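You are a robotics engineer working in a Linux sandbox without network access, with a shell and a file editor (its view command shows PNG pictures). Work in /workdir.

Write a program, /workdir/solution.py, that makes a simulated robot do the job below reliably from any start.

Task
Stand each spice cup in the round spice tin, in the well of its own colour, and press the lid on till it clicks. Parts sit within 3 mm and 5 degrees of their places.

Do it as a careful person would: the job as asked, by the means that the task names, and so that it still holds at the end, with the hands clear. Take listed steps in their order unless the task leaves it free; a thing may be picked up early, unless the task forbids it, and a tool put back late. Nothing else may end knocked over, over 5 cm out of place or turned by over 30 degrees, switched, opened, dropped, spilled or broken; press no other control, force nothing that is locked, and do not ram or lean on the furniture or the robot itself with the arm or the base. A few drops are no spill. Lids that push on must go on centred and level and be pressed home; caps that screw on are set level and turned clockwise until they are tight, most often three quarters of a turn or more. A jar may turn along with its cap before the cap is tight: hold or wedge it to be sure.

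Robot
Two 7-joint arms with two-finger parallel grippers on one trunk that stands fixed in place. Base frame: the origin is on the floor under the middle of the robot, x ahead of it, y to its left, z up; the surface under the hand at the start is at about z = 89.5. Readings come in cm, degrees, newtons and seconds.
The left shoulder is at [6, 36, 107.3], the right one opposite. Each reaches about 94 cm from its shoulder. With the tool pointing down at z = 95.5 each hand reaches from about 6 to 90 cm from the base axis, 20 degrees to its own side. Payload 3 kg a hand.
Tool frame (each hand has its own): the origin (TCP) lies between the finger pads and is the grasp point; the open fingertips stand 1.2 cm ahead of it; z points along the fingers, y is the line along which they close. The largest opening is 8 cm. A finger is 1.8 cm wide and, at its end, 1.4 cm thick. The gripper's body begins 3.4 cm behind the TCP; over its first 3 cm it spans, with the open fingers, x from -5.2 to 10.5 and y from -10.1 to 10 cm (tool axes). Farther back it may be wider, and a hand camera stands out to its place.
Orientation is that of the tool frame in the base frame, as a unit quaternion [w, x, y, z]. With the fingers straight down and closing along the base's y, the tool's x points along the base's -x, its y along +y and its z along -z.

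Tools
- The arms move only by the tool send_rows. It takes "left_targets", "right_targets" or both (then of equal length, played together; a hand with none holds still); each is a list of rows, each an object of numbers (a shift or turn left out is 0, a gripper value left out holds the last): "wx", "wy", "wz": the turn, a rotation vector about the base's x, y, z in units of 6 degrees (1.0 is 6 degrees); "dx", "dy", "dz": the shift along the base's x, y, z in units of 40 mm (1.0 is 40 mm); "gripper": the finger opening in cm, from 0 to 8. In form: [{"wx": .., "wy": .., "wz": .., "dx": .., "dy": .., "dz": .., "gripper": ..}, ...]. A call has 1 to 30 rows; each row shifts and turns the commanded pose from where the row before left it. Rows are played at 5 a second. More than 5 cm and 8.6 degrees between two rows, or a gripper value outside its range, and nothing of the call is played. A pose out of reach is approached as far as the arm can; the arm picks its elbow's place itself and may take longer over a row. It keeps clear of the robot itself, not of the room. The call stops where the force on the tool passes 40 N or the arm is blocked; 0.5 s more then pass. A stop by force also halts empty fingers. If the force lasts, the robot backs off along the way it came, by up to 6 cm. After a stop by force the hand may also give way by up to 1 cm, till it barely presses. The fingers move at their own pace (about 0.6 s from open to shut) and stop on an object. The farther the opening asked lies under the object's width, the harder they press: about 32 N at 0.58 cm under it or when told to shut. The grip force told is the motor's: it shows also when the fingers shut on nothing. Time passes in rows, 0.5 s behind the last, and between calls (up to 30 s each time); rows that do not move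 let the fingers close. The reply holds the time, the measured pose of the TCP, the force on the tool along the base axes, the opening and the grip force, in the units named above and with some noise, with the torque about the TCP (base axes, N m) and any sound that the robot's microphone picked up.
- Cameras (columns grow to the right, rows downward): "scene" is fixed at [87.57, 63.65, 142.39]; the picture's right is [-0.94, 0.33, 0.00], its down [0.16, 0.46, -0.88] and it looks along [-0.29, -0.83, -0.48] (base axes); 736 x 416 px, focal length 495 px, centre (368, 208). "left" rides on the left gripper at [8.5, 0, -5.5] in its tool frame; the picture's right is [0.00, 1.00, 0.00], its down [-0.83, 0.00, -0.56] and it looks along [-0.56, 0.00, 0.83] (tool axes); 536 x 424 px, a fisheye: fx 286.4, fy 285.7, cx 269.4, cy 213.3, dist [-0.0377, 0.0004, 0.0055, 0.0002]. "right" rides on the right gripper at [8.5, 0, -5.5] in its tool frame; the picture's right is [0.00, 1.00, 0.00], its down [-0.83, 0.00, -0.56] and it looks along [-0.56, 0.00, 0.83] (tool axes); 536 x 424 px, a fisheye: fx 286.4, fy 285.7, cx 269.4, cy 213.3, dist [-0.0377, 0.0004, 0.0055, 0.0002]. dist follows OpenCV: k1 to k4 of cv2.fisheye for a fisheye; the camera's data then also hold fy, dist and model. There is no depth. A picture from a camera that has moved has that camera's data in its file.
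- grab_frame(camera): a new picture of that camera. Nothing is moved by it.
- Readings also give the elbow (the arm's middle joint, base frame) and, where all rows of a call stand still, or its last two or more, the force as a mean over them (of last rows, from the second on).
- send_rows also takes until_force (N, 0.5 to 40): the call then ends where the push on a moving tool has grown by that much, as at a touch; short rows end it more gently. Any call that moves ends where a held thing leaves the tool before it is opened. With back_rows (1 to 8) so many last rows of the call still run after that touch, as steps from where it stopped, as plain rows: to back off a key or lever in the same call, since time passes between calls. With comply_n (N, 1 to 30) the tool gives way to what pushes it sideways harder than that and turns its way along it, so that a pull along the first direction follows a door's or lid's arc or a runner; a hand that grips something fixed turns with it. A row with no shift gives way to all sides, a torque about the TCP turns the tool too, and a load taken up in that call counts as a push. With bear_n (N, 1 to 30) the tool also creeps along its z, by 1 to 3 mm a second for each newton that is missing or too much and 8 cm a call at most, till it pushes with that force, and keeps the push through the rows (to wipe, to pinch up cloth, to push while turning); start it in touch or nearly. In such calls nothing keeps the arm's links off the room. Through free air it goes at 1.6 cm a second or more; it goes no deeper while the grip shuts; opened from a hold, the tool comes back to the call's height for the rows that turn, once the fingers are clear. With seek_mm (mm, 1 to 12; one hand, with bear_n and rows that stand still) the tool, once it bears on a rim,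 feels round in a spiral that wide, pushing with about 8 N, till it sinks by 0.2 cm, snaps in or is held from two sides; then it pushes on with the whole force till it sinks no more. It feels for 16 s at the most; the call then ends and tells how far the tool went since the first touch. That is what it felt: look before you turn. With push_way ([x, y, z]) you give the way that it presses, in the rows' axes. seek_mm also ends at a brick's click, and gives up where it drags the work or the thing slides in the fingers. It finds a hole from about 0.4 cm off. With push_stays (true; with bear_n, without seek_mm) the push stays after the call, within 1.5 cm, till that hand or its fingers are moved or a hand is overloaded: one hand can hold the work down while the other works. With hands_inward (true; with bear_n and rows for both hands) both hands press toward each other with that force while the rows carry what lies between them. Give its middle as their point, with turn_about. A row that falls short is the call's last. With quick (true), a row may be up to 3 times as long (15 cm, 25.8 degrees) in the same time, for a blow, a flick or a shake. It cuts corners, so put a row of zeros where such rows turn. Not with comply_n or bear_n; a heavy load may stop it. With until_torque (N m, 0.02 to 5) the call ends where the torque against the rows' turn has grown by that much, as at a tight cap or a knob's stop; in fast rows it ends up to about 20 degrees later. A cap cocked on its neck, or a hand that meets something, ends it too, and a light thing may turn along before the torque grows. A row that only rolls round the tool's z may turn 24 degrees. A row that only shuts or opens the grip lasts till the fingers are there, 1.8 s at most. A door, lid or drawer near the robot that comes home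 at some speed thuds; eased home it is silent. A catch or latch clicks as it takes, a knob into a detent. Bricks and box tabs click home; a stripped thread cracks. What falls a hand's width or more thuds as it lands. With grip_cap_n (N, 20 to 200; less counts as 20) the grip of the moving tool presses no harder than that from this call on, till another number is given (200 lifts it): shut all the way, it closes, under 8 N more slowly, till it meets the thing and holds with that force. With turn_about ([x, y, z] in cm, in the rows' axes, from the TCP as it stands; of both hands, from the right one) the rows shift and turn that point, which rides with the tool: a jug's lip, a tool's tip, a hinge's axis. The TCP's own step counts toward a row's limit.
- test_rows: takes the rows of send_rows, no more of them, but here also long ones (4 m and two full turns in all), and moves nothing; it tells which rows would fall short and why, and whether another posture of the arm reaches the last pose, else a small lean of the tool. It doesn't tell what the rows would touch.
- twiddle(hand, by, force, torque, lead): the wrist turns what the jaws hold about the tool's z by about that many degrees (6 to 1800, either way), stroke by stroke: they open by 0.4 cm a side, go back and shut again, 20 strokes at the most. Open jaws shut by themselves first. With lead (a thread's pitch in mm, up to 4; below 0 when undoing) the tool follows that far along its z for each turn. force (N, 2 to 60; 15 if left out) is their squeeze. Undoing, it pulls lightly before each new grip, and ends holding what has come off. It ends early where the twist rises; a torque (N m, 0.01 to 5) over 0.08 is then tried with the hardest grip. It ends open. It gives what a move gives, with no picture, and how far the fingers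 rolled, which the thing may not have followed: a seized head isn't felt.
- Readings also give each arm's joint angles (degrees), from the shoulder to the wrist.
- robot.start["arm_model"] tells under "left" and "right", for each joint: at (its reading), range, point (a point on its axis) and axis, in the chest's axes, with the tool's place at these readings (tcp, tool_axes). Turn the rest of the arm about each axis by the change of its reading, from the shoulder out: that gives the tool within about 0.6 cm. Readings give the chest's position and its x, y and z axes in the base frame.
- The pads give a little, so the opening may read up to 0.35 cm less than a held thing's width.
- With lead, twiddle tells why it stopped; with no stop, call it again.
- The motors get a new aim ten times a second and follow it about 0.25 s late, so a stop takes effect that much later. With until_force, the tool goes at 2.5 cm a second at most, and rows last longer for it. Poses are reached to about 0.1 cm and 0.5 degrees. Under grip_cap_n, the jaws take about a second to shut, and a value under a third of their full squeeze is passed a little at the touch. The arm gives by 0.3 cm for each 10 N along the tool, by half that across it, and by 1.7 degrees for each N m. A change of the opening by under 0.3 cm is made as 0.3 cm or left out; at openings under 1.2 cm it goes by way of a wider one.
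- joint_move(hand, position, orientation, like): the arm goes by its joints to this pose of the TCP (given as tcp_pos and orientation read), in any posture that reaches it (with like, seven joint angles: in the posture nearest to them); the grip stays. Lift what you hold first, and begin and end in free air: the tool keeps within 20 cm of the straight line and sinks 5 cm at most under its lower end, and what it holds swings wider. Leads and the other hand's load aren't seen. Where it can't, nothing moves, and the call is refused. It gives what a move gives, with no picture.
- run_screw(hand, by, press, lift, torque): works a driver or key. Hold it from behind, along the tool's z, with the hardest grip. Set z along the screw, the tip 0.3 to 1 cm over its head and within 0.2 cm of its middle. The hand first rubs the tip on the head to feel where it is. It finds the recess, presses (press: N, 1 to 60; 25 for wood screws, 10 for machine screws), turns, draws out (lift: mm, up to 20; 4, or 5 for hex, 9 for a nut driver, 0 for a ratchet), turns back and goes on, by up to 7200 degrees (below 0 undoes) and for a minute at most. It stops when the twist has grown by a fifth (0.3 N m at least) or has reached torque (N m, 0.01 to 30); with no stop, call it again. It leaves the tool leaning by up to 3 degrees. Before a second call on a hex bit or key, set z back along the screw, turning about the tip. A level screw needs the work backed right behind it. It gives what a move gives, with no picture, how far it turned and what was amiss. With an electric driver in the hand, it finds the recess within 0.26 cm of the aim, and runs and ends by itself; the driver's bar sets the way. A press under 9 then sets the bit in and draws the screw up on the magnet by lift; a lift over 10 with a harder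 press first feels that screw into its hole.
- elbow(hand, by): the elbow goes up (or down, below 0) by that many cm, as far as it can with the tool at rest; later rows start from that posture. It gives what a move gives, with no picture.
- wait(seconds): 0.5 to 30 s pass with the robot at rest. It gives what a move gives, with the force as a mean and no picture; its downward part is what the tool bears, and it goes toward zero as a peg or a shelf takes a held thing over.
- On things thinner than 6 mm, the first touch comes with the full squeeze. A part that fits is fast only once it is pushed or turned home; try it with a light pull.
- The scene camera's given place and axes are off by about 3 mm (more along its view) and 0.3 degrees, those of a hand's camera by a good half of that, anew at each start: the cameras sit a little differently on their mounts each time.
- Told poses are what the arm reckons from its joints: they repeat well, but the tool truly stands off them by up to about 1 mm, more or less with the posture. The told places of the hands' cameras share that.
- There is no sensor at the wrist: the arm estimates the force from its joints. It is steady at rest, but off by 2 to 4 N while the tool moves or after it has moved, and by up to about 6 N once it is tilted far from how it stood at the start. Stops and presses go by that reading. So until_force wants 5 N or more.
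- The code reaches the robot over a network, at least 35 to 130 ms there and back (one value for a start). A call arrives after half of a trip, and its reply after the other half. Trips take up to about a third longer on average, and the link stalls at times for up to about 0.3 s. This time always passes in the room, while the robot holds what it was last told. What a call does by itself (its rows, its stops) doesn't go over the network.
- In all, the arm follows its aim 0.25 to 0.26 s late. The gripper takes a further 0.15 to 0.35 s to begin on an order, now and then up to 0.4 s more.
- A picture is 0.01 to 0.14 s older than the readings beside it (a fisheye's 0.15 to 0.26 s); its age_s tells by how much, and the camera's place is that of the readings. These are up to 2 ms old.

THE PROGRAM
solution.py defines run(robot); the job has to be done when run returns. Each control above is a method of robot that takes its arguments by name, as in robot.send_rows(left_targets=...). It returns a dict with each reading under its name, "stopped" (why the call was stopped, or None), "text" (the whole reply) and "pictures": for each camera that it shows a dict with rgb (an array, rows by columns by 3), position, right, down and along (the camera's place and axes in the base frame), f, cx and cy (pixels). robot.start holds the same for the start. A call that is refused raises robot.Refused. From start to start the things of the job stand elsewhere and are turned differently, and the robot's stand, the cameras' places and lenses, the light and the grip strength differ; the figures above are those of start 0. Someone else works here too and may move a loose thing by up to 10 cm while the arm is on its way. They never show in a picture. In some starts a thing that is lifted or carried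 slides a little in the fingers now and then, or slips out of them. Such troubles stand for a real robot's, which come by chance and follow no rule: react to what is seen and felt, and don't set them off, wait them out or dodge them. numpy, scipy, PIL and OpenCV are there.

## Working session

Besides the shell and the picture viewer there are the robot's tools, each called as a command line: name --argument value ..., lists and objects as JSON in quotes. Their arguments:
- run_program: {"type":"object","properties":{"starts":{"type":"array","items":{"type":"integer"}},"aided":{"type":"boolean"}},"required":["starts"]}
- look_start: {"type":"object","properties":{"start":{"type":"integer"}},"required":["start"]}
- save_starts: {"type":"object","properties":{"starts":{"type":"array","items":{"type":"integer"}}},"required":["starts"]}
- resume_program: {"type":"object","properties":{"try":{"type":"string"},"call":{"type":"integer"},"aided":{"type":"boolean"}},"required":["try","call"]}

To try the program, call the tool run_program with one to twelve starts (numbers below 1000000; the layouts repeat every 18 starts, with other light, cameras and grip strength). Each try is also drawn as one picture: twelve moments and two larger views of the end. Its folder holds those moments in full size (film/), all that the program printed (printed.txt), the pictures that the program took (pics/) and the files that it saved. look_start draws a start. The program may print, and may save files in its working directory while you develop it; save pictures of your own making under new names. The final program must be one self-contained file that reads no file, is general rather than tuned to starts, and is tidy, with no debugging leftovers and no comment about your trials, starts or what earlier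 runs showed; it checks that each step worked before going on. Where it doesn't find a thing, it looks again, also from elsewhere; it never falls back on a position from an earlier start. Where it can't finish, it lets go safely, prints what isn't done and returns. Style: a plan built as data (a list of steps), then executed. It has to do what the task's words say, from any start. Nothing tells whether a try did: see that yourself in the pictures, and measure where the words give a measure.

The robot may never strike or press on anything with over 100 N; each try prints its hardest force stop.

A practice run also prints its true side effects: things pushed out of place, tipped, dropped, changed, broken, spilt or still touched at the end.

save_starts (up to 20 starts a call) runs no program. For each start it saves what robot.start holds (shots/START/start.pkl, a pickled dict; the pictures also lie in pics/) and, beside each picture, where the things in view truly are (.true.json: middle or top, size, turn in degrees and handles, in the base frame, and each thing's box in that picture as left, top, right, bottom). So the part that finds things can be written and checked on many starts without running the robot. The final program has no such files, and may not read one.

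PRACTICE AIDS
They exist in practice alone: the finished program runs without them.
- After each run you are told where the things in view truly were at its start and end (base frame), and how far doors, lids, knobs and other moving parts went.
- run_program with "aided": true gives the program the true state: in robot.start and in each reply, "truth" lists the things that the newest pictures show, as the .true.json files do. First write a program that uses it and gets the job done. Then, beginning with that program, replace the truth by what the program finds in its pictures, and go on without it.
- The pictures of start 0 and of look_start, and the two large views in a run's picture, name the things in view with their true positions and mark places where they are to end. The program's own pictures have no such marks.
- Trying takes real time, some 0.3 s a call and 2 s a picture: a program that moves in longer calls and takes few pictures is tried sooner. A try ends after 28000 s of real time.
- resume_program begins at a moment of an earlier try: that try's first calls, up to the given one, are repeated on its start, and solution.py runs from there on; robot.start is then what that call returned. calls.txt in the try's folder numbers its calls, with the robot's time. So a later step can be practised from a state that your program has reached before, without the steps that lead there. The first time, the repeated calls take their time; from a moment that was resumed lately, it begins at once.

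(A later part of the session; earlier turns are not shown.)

```bash
cd /workdir && cat src/b_vision.py
```

```text
# ---------------------------------------------------------------- pictures

SIGHT = 55                                         # farther off, a cup is too small to be told
BENCH_RGB = np.array([140, 120, 60]) / 255
# Soft ranges (0 below the first value, 1 between the middle two) of hue, saturation and value,
# in a picture that is balanced so that the bench has BENCH_RGB.
ANY = (-2, -1, 999, 1000)
COLOURS = {
    "red": ((-22, -12, 20, 26), (0.5, 0.7, 2, 3), (0.08, 0.16, 2, 3)),
    "orange": ((17, 23, 36, 41), (0.72, 0.86, 2, 3), (0.18, 0.28, 2, 3)),
    "yellow": ((36, 42, 56, 64), (0.8, 0.9, 2, 3), (0.22, 0.32, 2, 3)),
    "green": ((58, 72, 160, 175), (0.35, 0.55, 2, 3), (0.06, 0.13, 2, 3)),
    "blue": ((180, 195, 240, 252), (0.2, 0.4, 2, 3), (0.08, 0.16, 2, 3)),
    "purple": ((240, 254, 325, 335), (0.2, 0.4, 2, 3), (0.07, 0.14, 2, 3)),
    "white": (ANY, (-2, -1, 0.27, 0.42), (0.2, 0.32, 2, 3)),
    "black": (ANY, ANY, (-2, -1, 0.19, 0.28)),
    "bench": ((32, 38, 56, 64), (0.26, 0.36, 0.86, 0.94), (0.17, 0.25, 2, 3)),
}


def to_hsv(rgb):
    hsv = cv2.cvtColor(rgb.astype(np.float32), cv2.COLOR_RGB2HSV)
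    hsv[..., 0] = (hsv[..., 0] + 25) % 360 - 25
    return hsv


def sample(image, uv):
    """Bilinear lookup at pixel positions of any shape; zero outside the picture."""
    flat = uv.reshape(-1, 2).astype(np.float32)
    block = np.pad(flat, ((0, 256 - len(flat) % 256), (0, 0))).reshape(-1, 256, 2)
    values = cv2.remap(image, block, None, cv2.INTER_LINEAR).reshape(-1, *image.shape[2:])
    return values[:len(flat)].reshape(uv.shape[:-1] + image.shape[2:])


class View:
    """A picture with its camera; for a hand's camera, also the tool's pose and the opening."""

    def __init__(self, picture, tool=None, width=0.0):
        self.picture, self.tool = picture, tool
        self.eye = np.array(picture["position"], float)
        self.axes = np.array([picture["right"], picture["down"], picture["along"]], float)
        self.clear = self._clear_pixels(width)
        rgb = self._balanced(cv2.GaussianBlur(picture["rgb"].astype(np.float32) / 255, (0, 0), 0.7))
        self.hsv = to_hsv(rgb)
        self.tones = rgb ** 0.6                    # brings out the edges of dark things
        self._colours = {}

    def _clear_pixels(self, width):
        """1 where the room shows: not the frame's border, the lens's dark corners or the own hand."""
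        clear = np.zeros(self.picture["rgb"].shape[:2], np.float32)
        clear[4:-4, 4:-4] = 1
        if self.tool is not None:
            rows, columns = np.indices(clear.shape)
            clear[np.hypot(columns - self.picture["cx"], rows - self.picture["cy"]) > self.picture["f"]] = 0
            for points, size in ((fingers(width), 0.22), (PALM, 0.65)):
                points = self.tool.apply(points)
                radii = size * self.picture["f"] / np.linalg.norm(points - self.eye, axis=1)
                for (u, v), radius in zip(self.project(points), radii):
                    cv2.circle(clear, (round(u), round(v)), round(radius), 0, -1)
        return clear

    def _balanced(self, rgb):
        hue, saturation, value = np.moveaxis(to_hsv(rgb), -1, 0)
        bench = (abs(hue - 49) < 17) & (abs(saturation - 0.55) < 0.27) & (value > 0.2) & (self.clear > 0)
        return rgb * (BENCH_RGB / np.median(rgb[bench], axis=0)).astype(np.float32) if bench.any() else rgb

    def project(self, points):
        x, y, z = np.moveaxis((points - self.eye) @ self.axes.T, -1, 0)
        camera = self.picture
        if camera.get("model") == "fisheye":
            r = np.hypot(x, y) + 1e-9
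            theta = np.arctan2(r, z)
            scale = theta * np.polyval([*camera["dist"][::-1], 1], np.minimum(theta, 1.5) ** 2) / r
        else:
            scale = 1 / np.maximum(z, 1e-3)
        return np.stack([camera["cx"] + camera["f"] * x * scale,
                         camera["cy"] + camera.get("fy", camera["f"]) * y * scale], -1)

    def colour(self, name):
        """How well each pixel has this colour, from 0 to 1."""
        if name not in self._colours:
            match = np.prod([np.interp(self.hsv[..., i], limits, (0, 1, 1, 0))
                             for i, limits in enumerate(COLOURS[name])], axis=0)
            if name == "black":
                match *= 1 - np.max([self.colour(other) for other in ("red", "green", "blue", "purple")], axis=0)
            self._colours[name] = match.astype(np.float32)
        return self._colours[name]

    def clear_of(self, things):
        """Like `clear`, but also without the pixels that these things cover."""
        clear = self.clear.copy()
        for thing in things:
            if angle_between(thing.middle - self.eye, self.axes[2]) < 80:
                outline = self.project(thing.shell + 0.4 * unit(thing.shell - thing.middle))
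                cv2.fillConvexPoly(clear, cv2.convexHull(outline.astype(np.int32)), 0)
        return clear

    def sees(self, points, things=()):
        seen = (sample(self.clear, self.project(points)) > 0.9) & (np.linalg.norm(points - self.eye, axis=-1) < SIGHT)
        for part in (part for thing in things for part in thing.parts):
            seen[seen] = ~part.hides(points[seen], self.eye)
        return seen

    def nearest_edges(self, uv, normals, span, brightness):
        """Offset along each normal to the strongest edge within span pixels, and a weight for it."""
        steps = np.arange(-span - 1, span + 1.01, 0.5)
        line = uv[:, None] + normals[:, None] * steps[:, None]
        across = normals[:, None, ::-1] * [1, -1]
        rgb = sum(sample(self.tones, line + k * across) for k in (-1.2, 0, 1.2)) / 3
        red, green, blue = np.moveaxis(rgb[:, 2:] - rgb[:, :-2], -1, 0)
        strength = np.sqrt((brightness[:, None] * (red + green + blue) / 3) ** 2
                           + (red - green) ** 2 / 2 + ((red + green) / 2 - blue) ** 2 / 2)
        before, here, after = strength[:, :-2], strength[:, 1:-1], strength[:, 2:]
        peaks = here * ((here >= before) & (here >= after)) * np.exp(-0.5 * (steps[2:-2] / span) ** 2)
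        best = np.arange(len(uv)), peaks.argmax(1)
        bend = np.minimum(before[best] - 2 * here[best] + after[best], -1e-9)
        offsets = steps[2:-2][best[1]] + np.clip(0.25 * (before[best] - after[best]) / bend, -0.3, 0.3)
        return offsets, np.interp(peaks[best], (0.008, 0.03), (0, 1))


# ---------------------------------------------------------------- fitting and finding

def fit_edges(thing, views, basis, others=(), spans=(4, 3, 2, 1.5)):
    """Lay a thing's edges on those in the pictures. Returns it and the share of edges that agree."""
    start, state, support = thing, np.zeros(6), 0.0
    for span in spans:
        rows = []
        for view in views:
            points, tangents, brightness = thing.edges(view.eye)
            seen = view.sees(points, [thing, *others])
            points, tangents, brightness = points[seen], tangents[seen], brightness[seen]
            uv = view.project(points)
            normals = unit(view.project(points + 0.01 * tangents) - uv)[:, ::-1] * [1, -1]
            slope = np.stack([((view.project(points + step) - uv) * normals).sum(1) * 100
                              for step in np.eye(3) / 100], 1)
            jacobian = np.hstack([slope, np.cross(points - thing.middle, slope)]) @ basis
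            rows.append((jacobian, *view.nearest_edges(uv, normals, span, brightness)))
        jacobian, offsets, weights = join(rows)
        if len(offsets) < 12:
            return thing, 0.0
        step = np.zeros(6)
        for scale in (span, span / 2, span / 3, span / 3):
            trust = weights / (1 + ((offsets - jacobian @ step) / scale) ** 2)
            step = np.linalg.solve(jacobian.T * trust @ jacobian + np.eye(6), jacobian.T * trust @ offsets - state)
        state += step
        thing = start.nudged(basis @ state)
        support = np.mean(weights * (abs(offsets - jacobian @ step) < 1.2))
    return thing, support


def colour_match(name, feet, axes, views, others=()):
    """For many poses of a cup or the lid: how well its colour fills its outline and stops there."""
    shape, colour = SHAPES[name], "white" if name == "lid" else name
    r, z, normal_r, normal_z, area, black, angle = (column[:, None] for column in shape.patches.T)
    around = heading(np.arange(0, 360, 15))
    feet, axes = feet[:, None], axes[:, None]
    total, seen = 0.0, 0.0
    for view in views:
        sight = unit(view.eye - feet - axes * shape.height / 2)
        sideways = unit(np.cross(axes, sight + 1e-6))
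        radial = np.cos(angle) * np.cross(sideways, axes) + np.sin(angle) * sideways
        spots = feet + z * axes + r * radial
        facing = ((normal_r * radial + normal_z * axes) * unit(view.eye - spots)).sum(-1)
        weights = area[:, 0] * np.maximum(facing, 0)

        outward = around[:, :1] * sideways + around[:, 1:2] * np.cross(sight, sideways)
        rise = (outward * axes).sum(-1, keepdims=True)
        corner = shape.hull[(rise * shape.hull[:, 1] + np.sqrt(abs(1 - rise ** 2)) * shape.hull[:, 0]).argmax(-1)]
        band = feet + corner[..., 1:] * axes + corner[..., :1] * unit(outward - rise * axes) + 0.55 * outward

        shown = weights * view.sees(spots.reshape(-1, 3), others).reshape(weights.shape)
        band_shown = view.sees(band.reshape(-1, 3), others).reshape(band.shape[:2])
        uv = view.project(spots)
        paint = sample(view.colour(colour), uv)
        if black.any():
            paint = np.where(black[:, 0], sample(view.colour("black"), uv), paint)
        inside = (shown * paint).sum(1) / (shown.sum(1) + 1e-6)
        outside = (band_shown * sample(view.colour(colour), view.project(band))).sum(1) / (band_shown.sum(1) + 1e-6)
        share = shown.sum(1) / weights.sum(1)
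        total, seen = total + share * (inside - 0.8 * outside), seen + share
    return total / np.maximum(seen, 0.4)


def fit_colour(thing, views, basis, rounds=4, count=150):
    """Search round a pose, in ever narrower clouds of tries, for the best colour match."""
    random = np.random.default_rng(0)
    mean, spread = np.zeros(6), np.ones(6)
    for _ in range(rounds):
        tries = mean + spread * np.vstack([np.zeros(6), random.normal(size=(count, 6))])
        motions = tries @ basis.T
        axes = Rotation.from_rotvec(motions[:, 3:]).apply(thing.axis)
        feet = thing.middle + motions[:, :3] - axes * thing.shape.height / 2
        scores = colour_match(thing.name, feet, axes, views) - 0.004 * (tries ** 2).sum(1)
        best = tries[np.argsort(-scores)[:count // 12]]
        mean, spread = best.mean(0), 0.7 * best.std(0) + 0.25 * spread
    return thing.nudged(basis @ mean)


class Sighting(namedtuple("Sighting", "thing score")):
    @property
    def is_sure(self):
        """A thing that has fallen is partly hidden more often, so less is asked of it."""
        return self.thing is not None and self.score >= (0.52 if self.thing.tilt < 6 else 0.46)


NOT_SEEN = Sighting(None, 0.0)
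NEAR = 18                                          # how far round a spot a thing is looked for


def best_of(sightings):
    return max(sightings, key=lambda sighting: sighting.score, default=NOT_SEEN)


def examine(guess, views, play, others, spans=(4, 3, 2, 1.5)):
    """Fit a cup or the lid near a guess; it scores by how well both its edges and its colour agree."""
    thing, support = fit_edges(guess, views, play, others, spans)
    match = colour_match(thing.name, thing.pos[None], thing.axis[None], views, others)[0]
    return Sighting(thing, np.sqrt(max(match, 0) * support))


STEP = 0.5
GRID = np.stack(np.meshgrid(np.arange(35, 110, STEP), np.arange(-75, 65, STEP), [BENCH], indexing="ij"), -1)[:, :, 0]


@lru_cache(maxsize=32)
def grid_pixels(view, height):
    uv = view.project(GRID + height * UP)
    return uv, view.sees(GRID + height * UP).astype(np.float32)


def ring_kernel(outer, inner=0.0):
    cells = np.arange(-round(outer / STEP), round(outer / STEP) + 1) * STEP
    distance = np.hypot(*np.meshgrid(cells, cells))
    return ((distance <= outer) & (distance >= inner)).astype(np.float32)


def plan_view(views, colour, height, outer, inner=0.0):
    """For each place on the bench: how much of a level disc or ring at this height has the colour."""
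    kernel = ring_kernel(outer, inner)
    amount = seen = 0.0
    for view in views:
        uv, clear = grid_pixels(view, height)
        amount, seen = amount + clear * sample(view.colour(colour), uv), seen + clear
    amount, seen = (cv2.filter2D(a, -1, kernel / kernel.sum()) for a in (amount, seen))
    return amount / np.maximum(seen, 0.5)


def peaks(scores, count, least, places=GRID):
    tops = (scores == ndimage.maximum_filter(scores, 9)) & (scores > least)
    return places[tops][np.argsort(-scores[tops])[:count]]


def find_standing(name, views, others, near=None):
    """Look for a cup or the lid that stands on the bench, anywhere or near a spot."""
    radius = SHAPES[name].radius
    if name == "lid":
        scores = plan_view(views, "white", 1.5, 8.5) * plan_view(views, "black", 3.2, 1.0)
    else:
        scores = plan_view(views, name, 2.6, radius) - 0.7 * plan_view(views, name, 2.6, 5.0, 4.0)
    scores *= np.minimum(plan_view(views, "bench", 0, radius + 3, radius + 0.5) / 0.3, 1)
    if near is not None:
        scores[apart(GRID, near) > NEAR] = 0
    for other in others:
        if other.name in ("tin", "lid") and other.stands_on_bench:
            scores[apart(GRID, other.pos) < other.shape.radius + radius - 1.2] = 0
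    spots = peaks(scores, 6, max(0.1, 0.3 * scores.max()))
    sightings = [fit_again(standing(name, spot), views, others) for spot in spots]
    return best_of(sighting for sighting, spot in zip(sightings, spots) if apart(sighting.thing.pos, spot) < 2)


def likely_poses(name, views, near, count=60):
    """Poses near a spot, all unlike each other, in which a cup's or the lid's colours fit the pictures."""
    random, heights, lid = np.random.default_rng(0), np.arange(2, 10.0), name == "lid"
    odds = np.array([(plan_view(views, "black", h, 1.0) * plan_view(views, "white", h - 1.8, 5.0, 2.5) if lid
                      else plan_view(views, name, h, 2.3) - 0.5 * plan_view(views, name, h, 5.5, 4.5))
                     * (sum(grid_pixels(view, h)[1] for view in views) > 1.5) for h in heights], float)
    odds = ((np.maximum(odds, 0) * (apart(GRID, near) < NEAR)) ** 2 + 1e-12).ravel()
    cores = random.choice((GRID + heights[:, None, None, None] * UP).reshape(-1, 3), 4000, p=odds / odds.sum())
    axes = unit(random.normal(size=cores.shape) + 4 * lid * UP)
    core = 3.2 if lid else 1.7
    scores = colour_match(name, cores - core * axes, axes, views)
    best = np.argsort(-scores)[:400]
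    cores, axes, scores = cores[best], axes[best], scores[best]
    for spread in np.linspace(0.5, 0.15, 16):
        new_cores = cores + spread * random.normal(size=cores.shape)
        new_axes = unit(axes + (0.1 if lid else 0.3) * spread * random.normal(size=axes.shape))
        new_scores = colour_match(name, new_cores - core * new_axes, new_axes, views)
        better = new_scores > scores
        cores[better], axes[better], scores[better] = new_cores[better], new_axes[better], new_scores[better]
    while count and scores.max() > 0.3:
        k = scores.argmax()
        scores[np.linalg.norm(cores - cores[k], axis=1) + (9 if lid else 3) * np.linalg.norm(axes - axes[k], axis=1) < 1.3] = 0
        count -= 1
        yield Thing(name, Pose(cores[k] - core * axes[k], swing(UP, axes[k])))


def find_fallen(name, views, others, near):
    """Look, in pictures from several sides of a spot, for a cup or the lid that lies in any way and on anything."""
    def weighed(guess, *fitting):
        thing, score = examine(guess, views, *fitting)
        return Sighting(thing, (score - 0.03 - 0.13 * thing.tilt / 180) * rests(thing, others))

    rough = [weighed(guess, freedom(0.5, 10), (), (8, 5, 3)) for guess in likely_poses(name, views, near)]
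    rough.sort(key=lambda sighting: -sighting.score)
    return best_of(weighed(guess, freedom(0.3, 5), others, (5, 3, 2, 1.5)) for guess, _ in rough[:6])


def rests(thing, others):
    """Whether a thing can stay in a pose: not sunk in the bench, afloat in the air or poised on its knob."""
    gaps = [part.distance(thing.shell).min() for other in others for part in other.parts]
    return thing.bottom > BENCH - 1.0 and min(gaps + [thing.bottom - BENCH]) < 1.2 and thing.tilt < 160


def find_anyhow(name, views, others, tin, near):
    """Sightings of a cup or the lid: standing on the bench, fallen near a spot, or in one of the free wells."""
    wells = [tin.seat(well) for well in CUPS if name in CUPS and well not in tin.seated]
    return [find_standing(name, views, others, near), find_fallen(name, views, others, near),
            *(fit_again(standing(name, well, SunkCup), views, others) for well in wells if apart(well, near) < NEAR)]


def looks_bare(view, spot, radius):
    """False if the picture shows something other than the bench within this radius of a spot."""
    points = GRID[apart(GRID, spot) < radius]
    covered = view.sees(points) & (sample(view.colour("bench"), view.project(points)) < 0.5)
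    return covered.mean() < 0.25


def fit_again(thing, views, others):
    """Measure a cup or the lid close to where it is thought to be."""
    if not thing.stands_on_bench:
        return examine(thing, views, freedom(0.2, 3), others, (6, 4, 3, 2, 1.5))
    guess = fit_colour(standing(thing.name, [*thing.pos[:2], BENCH]), views, freedom((0.8, 0.8, 0)))
    joint = examine(guess, views, freedom((1, 1, 0.03)), others)
    if len(views) == 1:
        return joint
    # The cameras' places are a little off, so each picture has its own say; few witnesses count for less.
    shares = np.array([view.sees(joint.thing.shell, others).mean() for view in views])
    scores = [examine(joint.thing, [view], freedom((0.3, 0.3, 0.03)), others).score if share else 0.0
              for view, share in zip(views, shares)]
    return Sighting(joint.thing, shares @ scores / (shares.sum() + 0.4 * (1 - shares.mean())))


def fit_held(thing, view):
    """Measure how a cup or the lid hangs in the fingers. A slide or swing counts only if it shows clearly."""
    play = freedom((0.15, 0.1, 0.15), (1, 3, 0), view.tool.rot, view.tool.pos - thing.middle)
    guesses = [(thing, 0.15, 0.0), (thing, 1, 0.04), (fit_colour(thing, [view], 4 * play), 4, 0.1)]
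    guesses += [(thing.nudged(np.r_[slide * view.tool.rot[:, 2], 0, 0, 0]), 1, 0.1) for slide in (0.55, 1.1)]
    sightings = []
    for guess, size, doubt in guesses:
        fitted, support = fit_edges(guess, [view], size * play, (), (8, 5, 3, 2, 1.5) if size >= 1 else (3, 2, 1.5))
        sightings.append(Sighting(fitted, support - doubt))
    return best_of(sightings)


def looks_seated(name, tin, view):
    """Whether a picture shows clearly that a cup is down in its well, and not caught on the well's edge."""
    seated = standing(name, tin.seat(name), SunkCup)
    guesses = [seated, seated.nudged(np.r_[0.8 * UP, 0, 0, 0])]
    guesses += [seated.nudged(np.r_[0.15 * way + 0.55 * UP, 0.15 * np.cross(way, UP)])
                for way in heading(np.arange(0, 360, 60))]
    play = freedom((0.1, 0.1, 0.15), (2, 2, 0))
    cup, support = best_of(Sighting(*fit_edges(guess, [view], play, [tin])) for guess in guesses)
    print("  seated?", name, round(support, 2), cup.pos - tin.seat(name), round(cup.tilt, 1))  # DEBUG
    return support > 0.6 and tin.offset(cup) < 0.25 and cup.tilt < 4


def fit_tin(tin, views, others=()):
    return Sighting(*fit_edges(tin, views, freedom((1, 1, 0.3), (0, 0, 4)), others, (8, 5, 3, 2, 1.5)))


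def find_tin(views, ring=(), seated=frozenset(), others=()):
    """Look for the tin by its ring of colours. Reads the wells' order if it isn't known yet."""
    maps = {name: plan_view(views, name, WELL_FLOOR + 3.1, SHAPES[name].radius, 1.7) if name in seated
            else plan_view(views, name, WELL_TOP - 0.4, 1.6) for name in CUPS}
    circle = ring_kernel(WELL_RING + 0.3, WELL_RING - 0.3).astype(np.uint8)
    scores = 2 * maps[CENTRE_CUP] + sum(cv2.dilate(maps[name], circle) for name in RING_CUPS)
    count = len(RING_CUPS)
    sightings = []
    for spot in peaks(scores, 2, 3.0):
        cells = ((spot + WELL_RING * heading(np.arange(count * 24) * 15 / count) - GRID[0, 0]) / STEP)[:, 1::-1]
        wells = np.array([sample(maps[name], cells) for name in ring or RING_CUPS]).reshape(count, count, 24)
        options = []
        for phase in range(24):
            orders = ([np.roll(np.arange(count), shift) for shift in range(count)] if ring
                      else [linear_sum_assignment(wells[..., phase].T, maximize=True)[1]])
            options += [(wells[order, np.arange(count), phase].sum(), phase, order) for order in orders]
        match, phase, order = max(options, key=lambda option: option[0])
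        yaw = phase * 15 / count + (order.argmin() * 360 / count if ring else 0)
        tin = Tin("tin", Pose(spot, turn(yaw * UP)), ring or tuple(RING_CUPS[i] for i in order), seated)
        if match > 2.0:
            sightings.append(fit_tin(fit_tin(tin, views, others).thing, views, others))
    return best_of(sightings)


class Clutter:
    """The bench's top and what else stands on it, in cells of 1 cm."""
    PLAN = GRID[::2, ::2]
    CELLS = PLAN[:, :, None] + np.arange(1, 19)[:, None] * UP

    def __init__(self, views, things):
        top = self._bench_top(views, things)
        self.inland = ndimage.distance_transform_edt(top) - ndimage.distance_transform_edt(~top)
        unknown = top & np.all([apart(self.PLAN, thing.pos) > thing.shape.radius + 2 for thing in things], 0)
        pixels = [view.project(self.CELLS) for view in views]
        shown = [sample(view.clear, uv) > 0.9 for view, uv in zip(views, pixels)]
        solid = np.zeros(self.CELLS.shape[:3], bool)
        for colour in CUPS:
            # A thing fills the cells that have its colour in every view; it counts as an upright prism.
            votes = sum(seen & (sample(cv2.dilate(view.colour(colour), np.ones((3, 3))), uv) > 0.4)
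                        for view, seen, uv in zip(views, shown, pixels))
            agreed = votes == sum(shown)
            low = (agreed & (votes >= 3))[..., :9]
            labels, count = ndimage.label(low.any(-1) & unknown, np.ones((3, 3)))
            for outline in (labels == label for label in range(1, count + 1)):
                if low[outline, :4].any(-1).sum() >= 8:
                    areas = agreed[outline].sum(0)
                    ends = (areas < 0.55 * np.maximum.accumulate(areas))
                    solid[outline, :np.append(ends, True).argmax()] = True
        self._fill(solid)

    def _fill(self, solid):
        self.gaps = ndimage.distance_transform_edt(~solid) if solid.any() else np.full(solid.shape, 99.0)

    def _bench_top(self, views, things):
        clear = [view.clear_of(things) for view in views]
        seen = sum(sample(mask, view.project(self.PLAN)) for view, mask in zip(views, clear))
        bench = sum(sample(mask * view.colour("bench"), view.project(self.PLAN)) for view, mask in zip(views, clear))
        bare = ndimage.binary_opening((bench > 0.8 * seen) & (seen > 2.5), iterations=2)
        for thing in things:
            bare |= apart(self.PLAN, thing.pos) < thing.shape.radius
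        top = np.zeros(bare.shape, np.uint8)
        cv2.fillConvexPoly(top, cv2.convexHull(np.argwhere(bare)[:, ::-1].astype(np.int32)), 1)
        return ndimage.binary_erosion(top, iterations=2)

    def distance(self, points):
        cells = np.moveaxis(points - self.CELLS[0, 0, 0], -1, 0)
        return ndimage.map_coordinates(self.gaps, cells, order=1, cval=99) - 0.5

    def rules_out(self, point):
        """Whether a point is inside something else, or well beyond the bench's top."""
        inland = self.inland.flat[apart(self.PLAN, point).argmin()]
        return self.distance(point[None])[0] < 0.5 or inland < -5

    def give_up(self, thing):
        """What was taken for something else has turned out to be this thing."""
        self._fill((self.gaps == 0) & (apart(self.CELLS, thing.pos) > thing.shape.radius + 2))
```

```bash
cd /workdir && cat src/c_arms.py src/d_room.py
```

```text
# ---------------------------------------------------------------- the arms

DOWN = np.diag([-1.0, 1.0, -1.0])
SHOULDERS = {hand: np.array([6, 36 * side, 107.3]) for hand, side in SIDE.items()}
WRIST_BACK, WRIST_ASIDE = 20.7, 8.8
WRIST_NEAREST, WRIST_FARTHEST = 34.0, 70.8         # from the shoulder
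ROLL_RANGE = 135                                   # the last joint's travel to either side of its middle
STILL = [{"dx": 0.0}] * 3                          # rows in which the arm settles


def tool_rot(yaw, tilt=0.0):
    """Fingers down, leaning by tilt away from the camera, which is on the robot's side at yaw 0."""
    return turn(yaw * UP) @ turn([0, -tilt, 0]) @ DOWN


def middle_yaw(hand, pos):
    return azimuth(pos - SHOULDERS[hand]) - 45 * SIDE[hand]


def yaw_of(hand, pose):
    """The tool's yaw, counted so that it never passes the stop of the last joint."""
    middle = middle_yaw(hand, pose.pos)
    return middle + (azimuth(pose.rot[:, 1]) - middle + 90) % 360 - 180


def within(hand, pos, distance):
    """A place, drawn towards a hand's shoulder if it is farther from it than this."""
    return pos + max(apart(pos, SHOULDERS[hand]) - distance, 0) * unit((SHOULDERS[hand] - pos) * [1, 1, 0])


def lean_of(pose):
    return angle_between(pose.rot[:, 2], -UP)


def in_reach(hand, pose):
    x, y, z = pose.local(SHOULDERS[hand])
    return (WRIST_NEAREST < np.hypot(np.hypot(x, y) - WRIST_ASIDE, z + WRIST_BACK) < WRIST_FARTHEST
            and abs(yaw_of(hand, pose) - middle_yaw(hand, pose.pos)) < ROLL_RANGE)


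def straight_path(hand, start, goal, stride):
    """Poses from start to goal, in steps of at most `stride` that begin and end gently."""
    yaws = yaw_of(hand, start), yaw_of(hand, goal)
    first, last = (turn(-yaw * UP) @ pose.rot for yaw, pose in zip(yaws, (start, goal)))
    lean = rotvec(last @ first.T)
    needed = max(np.linalg.norm(goal.pos - start.pos) / stride, np.hypot(yaws[1] - yaws[0], np.linalg.norm(lean)) / 8)
    count = np.arange(1, int(needed) + 4)
    steps = np.minimum(np.minimum(count, count[::-1]), 3)
    return [Pose(start.pos + s * (goal.pos - start.pos),
                 turn(np.interp(s, (0, 1), yaws) * UP) @ turn(s * lean) @ first)
            for s in np.r_[0, steps.cumsum()] / steps.sum()]


class Arms:
    """Both arms, with their newest readings."""

    def __init__(self, robot):
        self.robot, self.readings = robot, robot.start
        self.sounds = []

    def tool(self, hand):
        w, x, y, z = self.readings[f"{hand}_orientation"]
        return Pose(np.array(self.readings[f"{hand}_tcp_pos"], float), Rotation.from_quat([x, y, z, w]).as_matrix())

    def width(self, hand):
        return self.readings[f"{hand}_width"]

    def view(self, hand, picture):
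        return View(picture, self.tool(hand), self.width(hand))

    def look(self, hand):
        return self.view(hand, self.robot.grab_frame(camera=hand)["pictures"][hand])

    def call(self, control, **arguments):
        """Make a move; returns why it was stopped, if it was."""
        try:
            self.readings = control(**arguments)
        except self.robot.Refused as refusal:
            raise Setback(f"the robot refused a move ({refusal})") from None
        self.sounds += [line for line in self.readings["text"].splitlines() if line.startswith("heard")]
        return self.readings["stopped"]

    def send(self, hand, rows, **options):
        for first in range(0, len(rows), 30):
            stopped = self.call(self.robot.send_rows, **{f"{hand}_targets": rows[first:first + 30]}, **options)
            if stopped:
                return stopped
        return None

    def rows(self, hand, goals, stride):
        rows, start = [], self.tool(hand)
        for goal in goals:
            path = straight_path(hand, start, goal, stride)
            for a, b in zip(path, path[1:]):
                values = *((b.pos - a.pos) / 4), *(rotvec(b.rot @ a.rot.T) / 6)
                rows.append(dict(zip(("dx", "dy", "dz", "wx", "wy", "wz"), map(float, values))))
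            start = goal
        return rows

    def go(self, hand, *goals, stride=3.5):
        """Through free air, by way of some poses to the last, and come to rest there."""
        for _ in range(2):
            stopped = self.send(hand, self.rows(hand, goals, stride) + STILL)
            if stopped:
                raise Setback(stopped.split(";")[0])
            goals, tool = goals[-1:], self.tool(hand)
            if np.linalg.norm(tool.pos - goals[0].pos) < 0.4 and np.linalg.norm(rotvec(tool.rot @ goals[0].rot.T)) < 1.5:
                return
        raise OutOfReach(f"the {hand} arm fell short")

    def feel(self, hand, *goals, force=7, stride=0.45):
        """Slowly by way of some poses, until something pushes back; returns whether something did."""
        return bool(self.send(hand, self.rows(hand, goals, stride), until_force=force))

    def grip(self, hand, width):
        self.send(hand, [{"gripper": float(width)}])

    def untwist(self, hand):
        """An arm whose shoulder has wound up goes high up and from there, by its joints, to its first posture."""
        start, tool = self.robot.start, self.tool(hand)
        if abs(self.readings[f"{hand}_joint angles"][2]) > 55:
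            self.send(hand, self.rows(hand, [tool.raised(max(BENCH + 28 - tool.pos[2], 0))], 3.5))
            if self.tool(hand).pos[2] > BENCH + 21:
                self.call(self.robot.joint_move, hand=hand, position=start[f"{hand}_tcp_pos"],
                          orientation=start[f"{hand}_orientation"], like=start[f"{hand}_joint angles"])


# ---------------------------------------------------------------- choosing grasps and ways

CARRY = 7.3                                        # height above the bench at which a thing's foot is carried
YAWS = np.arange(0, 360, 10)
TILTS = (0, 10, -10, 18, -18, 26, -26, 34, -34, 45, -45, 55, -55)
MOST_LEAN = 66                                     # of the fingers, from straight down
RIGHTS_ITSELF = 38                                 # a cup that is let go with less tilt falls onto its foot
RELAY_COST, LYING_COST, CRAMPED_COST = 3.0, 8.0, 9.0

Choice = namedtuple("Choice", "cost pose")
Transfer = namedtuple("Transfer", "cost hand thing width grasp placing spot")    # with no spot it ends at the tin
NO_CHOICE = Choice(np.inf, None)
NO_TRANSFER = Transfer(np.inf, *[None] * 6)


def cheapest(options, default):
    return min(options, key=lambda option: option.cost, default=default)


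def open_width(thing):
    return thing.span + 2.1


def release_width(thing):
    return thing.span + 0.95


def hover(pose, thing):
    """The pose above one that holds a thing, from which it is approached and at which it is carried."""
    heights = thing.shell[:, 2]
    return pose.raised(max(BENCH + CARRY - heights.min(), heights.max() + 2.8 - pose.pos[2], 3.5))


def lead_in(pose):
    """The pose from which the open fingers slide past the two sides of a thing, as steeply as they can."""
    closing = pose.rot[:, 1]
    return Pose(pose.pos + 2.8 * unit(UP - closing * closing[2]), pose.rot)


def grasps(thing, tilt, height=None, back=0.0):
    """Tool poses all round a thing, at this tilt to its axis, and at its knob unless a height is given."""
    if height is None:                             # leaning fingers take it higher, so that their tips stay off the rim
        height = thing.shape.grip_height + np.interp(abs(tilt), (0, 10, 26, 40), (0, 0.14, 0.27, 0.3))
    rots = [swing(UP, thing.axis) @ tool_rot(azimuth(thing.axis) + yaw, tilt) for yaw in YAWS]
    poses = [Pose(thing.on_axis(height) - back * rot[:, 2], rot) for rot in rots]
    return poses if thing.distance(poses[0].apply(BODY)).min() > 0.5 else []


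def rescue_grasps(thing):
    """All ways to take a thing that has fallen: a cost, the thing as it is taken, and the tool's poses."""
    plain, clasped = Thing(thing.name, thing.pose), ClaspedCup(thing.name, thing.pose)
    for tilt in sorted(range(-168, 181, 12), key=abs):
        left = max(tilt - 26, -55 - tilt, 0)       # its tilt when the hand leans as far as the bench lets it
        cost = (left / 25) ** 2 if left < RIGHTS_ITSELF else 3.5 + left / 100
        if abs(tilt) <= (36 if thing.name == "lid" else 100):
            yield cost, plain, grasps(thing, tilt)
        for height in (0.9, 1.6, 2.3) if thing.name in CUPS else ():
            for back in 0.0, 0.6:
                yield cost + 0.3 + 0.6 * back + 0.3 * abs(height - 1.6), clasped, grasps(thing, tilt, height, back)


def in_hand(thing, tool):
    return thing.at(tool.inverse().times(thing.pose))


def carried(held, tool):
    return held.at(tool.times(held.pose))


def placing(held, foot, rot):
    """The tool pose nearest to `rot` at which a held thing stands upright with its foot at this place."""
    if angle_between(rot @ held.axis, UP) > (1.0 if held.name == "lid" else 2.5):
        rot = swing(rot @ held.axis, UP) @ rot
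    return Pose(foot - rot @ held.pos, rot)


def laying(held, spot, rot):
    """The tool pose with this orientation at which a held thing, however it hangs, touches down on a spot."""
    thing = carried(held, Pose(np.zeros(3), rot))
    return Pose(spot - [*thing.middle[:2], thing.bottom], rot)


class Room:
    """Where the things stand, and the room that they leave for the hands."""

    def __init__(self):
        self.things = {}                           # the tin, the lid and the loose cups, as far as they are found
        self.last_places = {}                      # where those that have gone missing were last
        self.clutter = None
        self.shunned = []                          # tool poses that are better not tried a second time

    @property
    def tin(self):
        return self.things["tin"]

    def others(self, name):
        return [thing for thing in self.things.values() if thing.name != name]

    def forget(self, name):
        if name != "tin" and name in self.things:
            self.last_places[name] = self.things.pop(name).middle

    def is_seated(self, name):
        return "tin" in self.things and name in self.tin.seated

    def set_seated(self, name, seated):
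        """Count a cup as part of the tin, or as a loose thing at its well."""
        if seated:
            self.things.pop(name, None)
        else:
            self.things[name] = standing(name, self.tin.seat(name), SunkCup)
        self.things["tin"] = replace(self.tin, seated=self.tin.seated | {name} if seated else self.tin.seated - {name})

    def place(self, thing):
        self.things[thing.name] = thing
        if self.clutter and thing.stands_on_bench and self.clutter.rules_out(thing.middle):
            self.clutter.give_up(thing)

    def likeliest(self, sightings):
        """The best sighting, with those marked down that have a fallen thing inside something else."""
        def doubt(thing):
            return 0.3 if self.clutter and not thing.stands_on_bench and self.clutter.rules_out(thing.middle) else 0
        return best_of(Sighting(thing, score - doubt(thing)) for thing, score in sightings if thing)

    def distance(self, points, things):
        gaps = self.clutter.distance(points) if self.clutter else np.full(points.shape[:-1], 99.0)
        for part in (part for thing in things for part in thing.parts):
            near = (apart(points, part.middle) < part.shape.radius + 5) & (points[..., 2] < part.middle[2] + 9)
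            gaps[near] = np.minimum(gaps[near], part.distance(points[near]))
        return gaps

    def gaps(self, poses, width, name=None, load=None):
        """For each tool pose, how much room the hand and its load have; the thing `name` may be touched."""
        points = np.vstack([BODY, fingers(width)] + ([load.shell] if load else []))
        points = np.stack([pose.apply(points) for pose in poses])
        gaps = np.minimum(self.distance(points, self.others(name)), points[..., 2] - BENCH)
        body, tips = gaps[:, :len(BODY)].min(1), gaps[:, len(BODY):].min(1)
        return np.minimum((body - 0.5) / 1.6, tips)     # the body's shape is known less well

    def distaste(self, pose):
        return sum(1.5 * np.exp(-(apart(pose.pos, other.pos) / 3) ** 2 - (np.linalg.norm(pose.rot - other.rot) / 0.6) ** 2)
                   for other in self.shunned)

    def choose(self, hand, poses, thing, width, yaw=None, care=1.8):
        """The tool pose, for taking or leaving a thing, that has most room and suits the arm best."""
        poses = [pose for pose in poses
                 if lean_of(pose) < MOST_LEAN and in_reach(hand, pose) and in_reach(hand, hover(pose, thing))]
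        if not poses:
            return NO_CHOICE
        ways = [poses, [lead_in(pose) for pose in poses], [pose.raised(4) for pose in poses]]
        gaps = np.min([self.gaps(way, width, thing.name) for way in ways], 0)
        yaws = np.array([yaw_of(hand, pose) for pose in poses])
        costs = (care * np.maximum(1 - gaps, 0) ** 2
                 + ((yaws - middle_yaw(hand, thing.pos) - 25 * SIDE[hand]) / 130) ** 2
                 + (0 if yaw is None else abs(yaws - yaw) / 150)
                 + [(lean_of(pose) / 50) ** 2 + self.distaste(pose) for pose in poses])
        return cheapest((Choice(cost, pose) for cost, pose, gap in zip(costs, poses, gaps) if gap > 0.1), NO_CHOICE)

    def choose_placing(self, hand, held, foot, yaw=None):
        level = swing(DOWN @ held.axis, UP) @ DOWN if angle_between(DOWN @ held.axis, UP) > 2.5 else DOWN
        poses = [placing(held, foot, turn(angle * UP) @ level) for angle in YAWS]
        return self.choose(hand, poses, standing(held.name, foot), release_width(held), yaw)

    def choose_laying(self, hand, held, spot, yaw=None):
        """A way to leave a held thing on a spot: upright, or so that it rights itself, or else on its side."""
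        best = self.choose_placing(hand, held, spot, yaw)
        for lean in TILTS:
            poses = [laying(held, spot, tool_rot(angle, lean)) for angle in YAWS]
            thing = carried(held, poses[0])
            cost = 1 + (thing.tilt / 25) ** 2 if thing.tilt < RIGHTS_ITSELF else LYING_COST + (thing.tilt / 40 - 2) ** 2
            if thing.tilt >= RIGHTS_ITSELF:        # it is easier to stand up later if its knob doesn't point away
                poses = [pose for pose in poses if angle_between(pose.rot @ held.axis, SHOULDERS[hand] - spot) < 100]
            if cost < best.cost:
                choice = self.choose(hand, poses, thing, release_width(held), yaw)
                best = cheapest([best, Choice(cost + choice.cost, choice.pose)], best)
        return best

    def choose_transfer(self, thing, spot=None):
        """The best hand and grasp to bring a standing thing to a spot on the bench, or else to its seat in the tin."""
        best = NO_TRANSFER
        for tilt in TILTS:
            for hand in HANDS:
                cost = (tilt / 10) ** 2 * (0.55 if spot is None else 0.1) + 0.3 * HANDS.index(hand)
                if cost >= best.cost:
                    continue
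                grasp = self.choose(hand, grasps(thing, tilt), thing, open_width(thing))
                if grasp.pose:
                    foot = self.tin.seat(thing.name) if spot is None else spot
                    place = self.choose_placing(hand, in_hand(thing, grasp.pose), foot, yaw_of(hand, grasp.pose))
                    transfer = Transfer(cost + grasp.cost + place.cost, hand, thing, open_width(thing),
                                        grasp.pose, place.pose, spot)
                    best = cheapest([best, transfer], best)
        return best

    def choose_rescue(self, thing):
        """The best hand and grasp to lift a fallen thing, so as to set it down where the arm works well."""
        best, options = NO_TRANSFER, list(rescue_grasps(thing))
        for (slack, risk), (cost, taken, poses), hand in product([(1.4, 0.0), (0.8, 2.0)], options, HANDS):
            if risk + cost < best.cost:
                grasp = self.choose(hand, poses, taken, taken.span + slack, care=5.0)
                transfer = Transfer(risk + cost + grasp.cost, hand, taken, taken.span + slack,
                                    grasp.pose, None, within(hand, thing.middle, 58))
                best = cheapest([best, transfer], best)
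        return best

    def in_the_way(self, thing):
        """The seated cup that has to come out before the fingers get at a fallen one, if there is one."""
        gaps = {name: thing.distance(standing(name, self.tin.seat(name)).shell).min() for name in self.tin.seated}
        near = sorted((name for name in gaps if gaps[name] < 2.5), key=gaps.get)
        return near[0] if near and not thing.stands_on_bench and self.choose_rescue(thing).cost > CRAMPED_COST else None

    def free_spots(self, thing, near, count=12):
        """Places on the bench with room for a thing, the nearest to `near` first."""
        radius, cells = thing.shape.radius, self.clutter.PLAN
        room = np.min([self.clutter.distance(cells + UP)]
                      + [apart(cells, other.pos) - other.shape.radius for other in self.others(thing.name)], 0) - radius
        costs = apart(cells, near) + 3 * np.maximum(5 - room, 0) + 2 * np.maximum(8 - self.clutter.inland, 0)
        costs[(self.clutter.inland <= radius) | (room <= 1.5)] = np.inf
        for _ in range(count):
            if np.isfinite(costs.min()):
                spot = cells[np.unravel_index(costs.argmin(), costs.shape)]
                costs[apart(cells, spot) < 6] = np.inf
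                yield spot

    def choose_relay(self, thing):
        """Straight to its seat if that goes well; if not, first to a spot from which it does."""
        direct = self.choose_transfer(thing)
        if direct.cost < RELAY_COST + 2:
            return direct
        for spot in self.free_spots(thing, np.array([self.tin.pos[0] - 5, 0, BENCH])):
            first = self.choose_transfer(thing, spot)
            if first.cost + RELAY_COST < direct.cost:
                second = self.choose_transfer(standing(thing.name, spot))
                if first.cost + RELAY_COST + second.cost < direct.cost:
                    return first
        return direct

    def choose_next_move(self, thing):
        transfer = self.choose_relay(thing) if thing.stands_on_bench else NO_TRANSFER
        if transfer.hand is None:
            transfer = self.choose_rescue(thing)
        if transfer.hand is None:
            self.forget(thing.name)
            raise Setback("no grasp has room enough")
        return transfer

    def route(self, hand, start, goal, width, load):
        """Poses by way of which the hand gets to a goal: straight if there is room, else drawn back and up."""
        needed = min(1.0, self.gaps([start, goal], width, load=load).min() - 0.2)
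        options = []
        for back, rise in (0, 0), (4, 0), (0, 3), (8, 3), (0, 8), (14, 8), (22, 12):
            ends = [Pose(pose.pos + back * unit((SHOULDERS[hand] - pose.pos) * [1, 1, 0]) + rise * UP, pose.rot)
                    for pose in (start, goal)] if back or rise else []
            poses = [start, *ends, goal]
            path = [pose for a, b in zip(poses, poses[1:]) for pose in straight_path(hand, a, b, 1.5)]
            lack = needed - self.gaps(path, width, load=load).min()
            options.append(Choice(max(lack, 0) + 0.1 * sum(not in_reach(hand, pose) for pose in path[3:-3]), poses[1:]))
            if options[-1].cost == 0:
                break
        return cheapest(options, NO_CHOICE).pose
```

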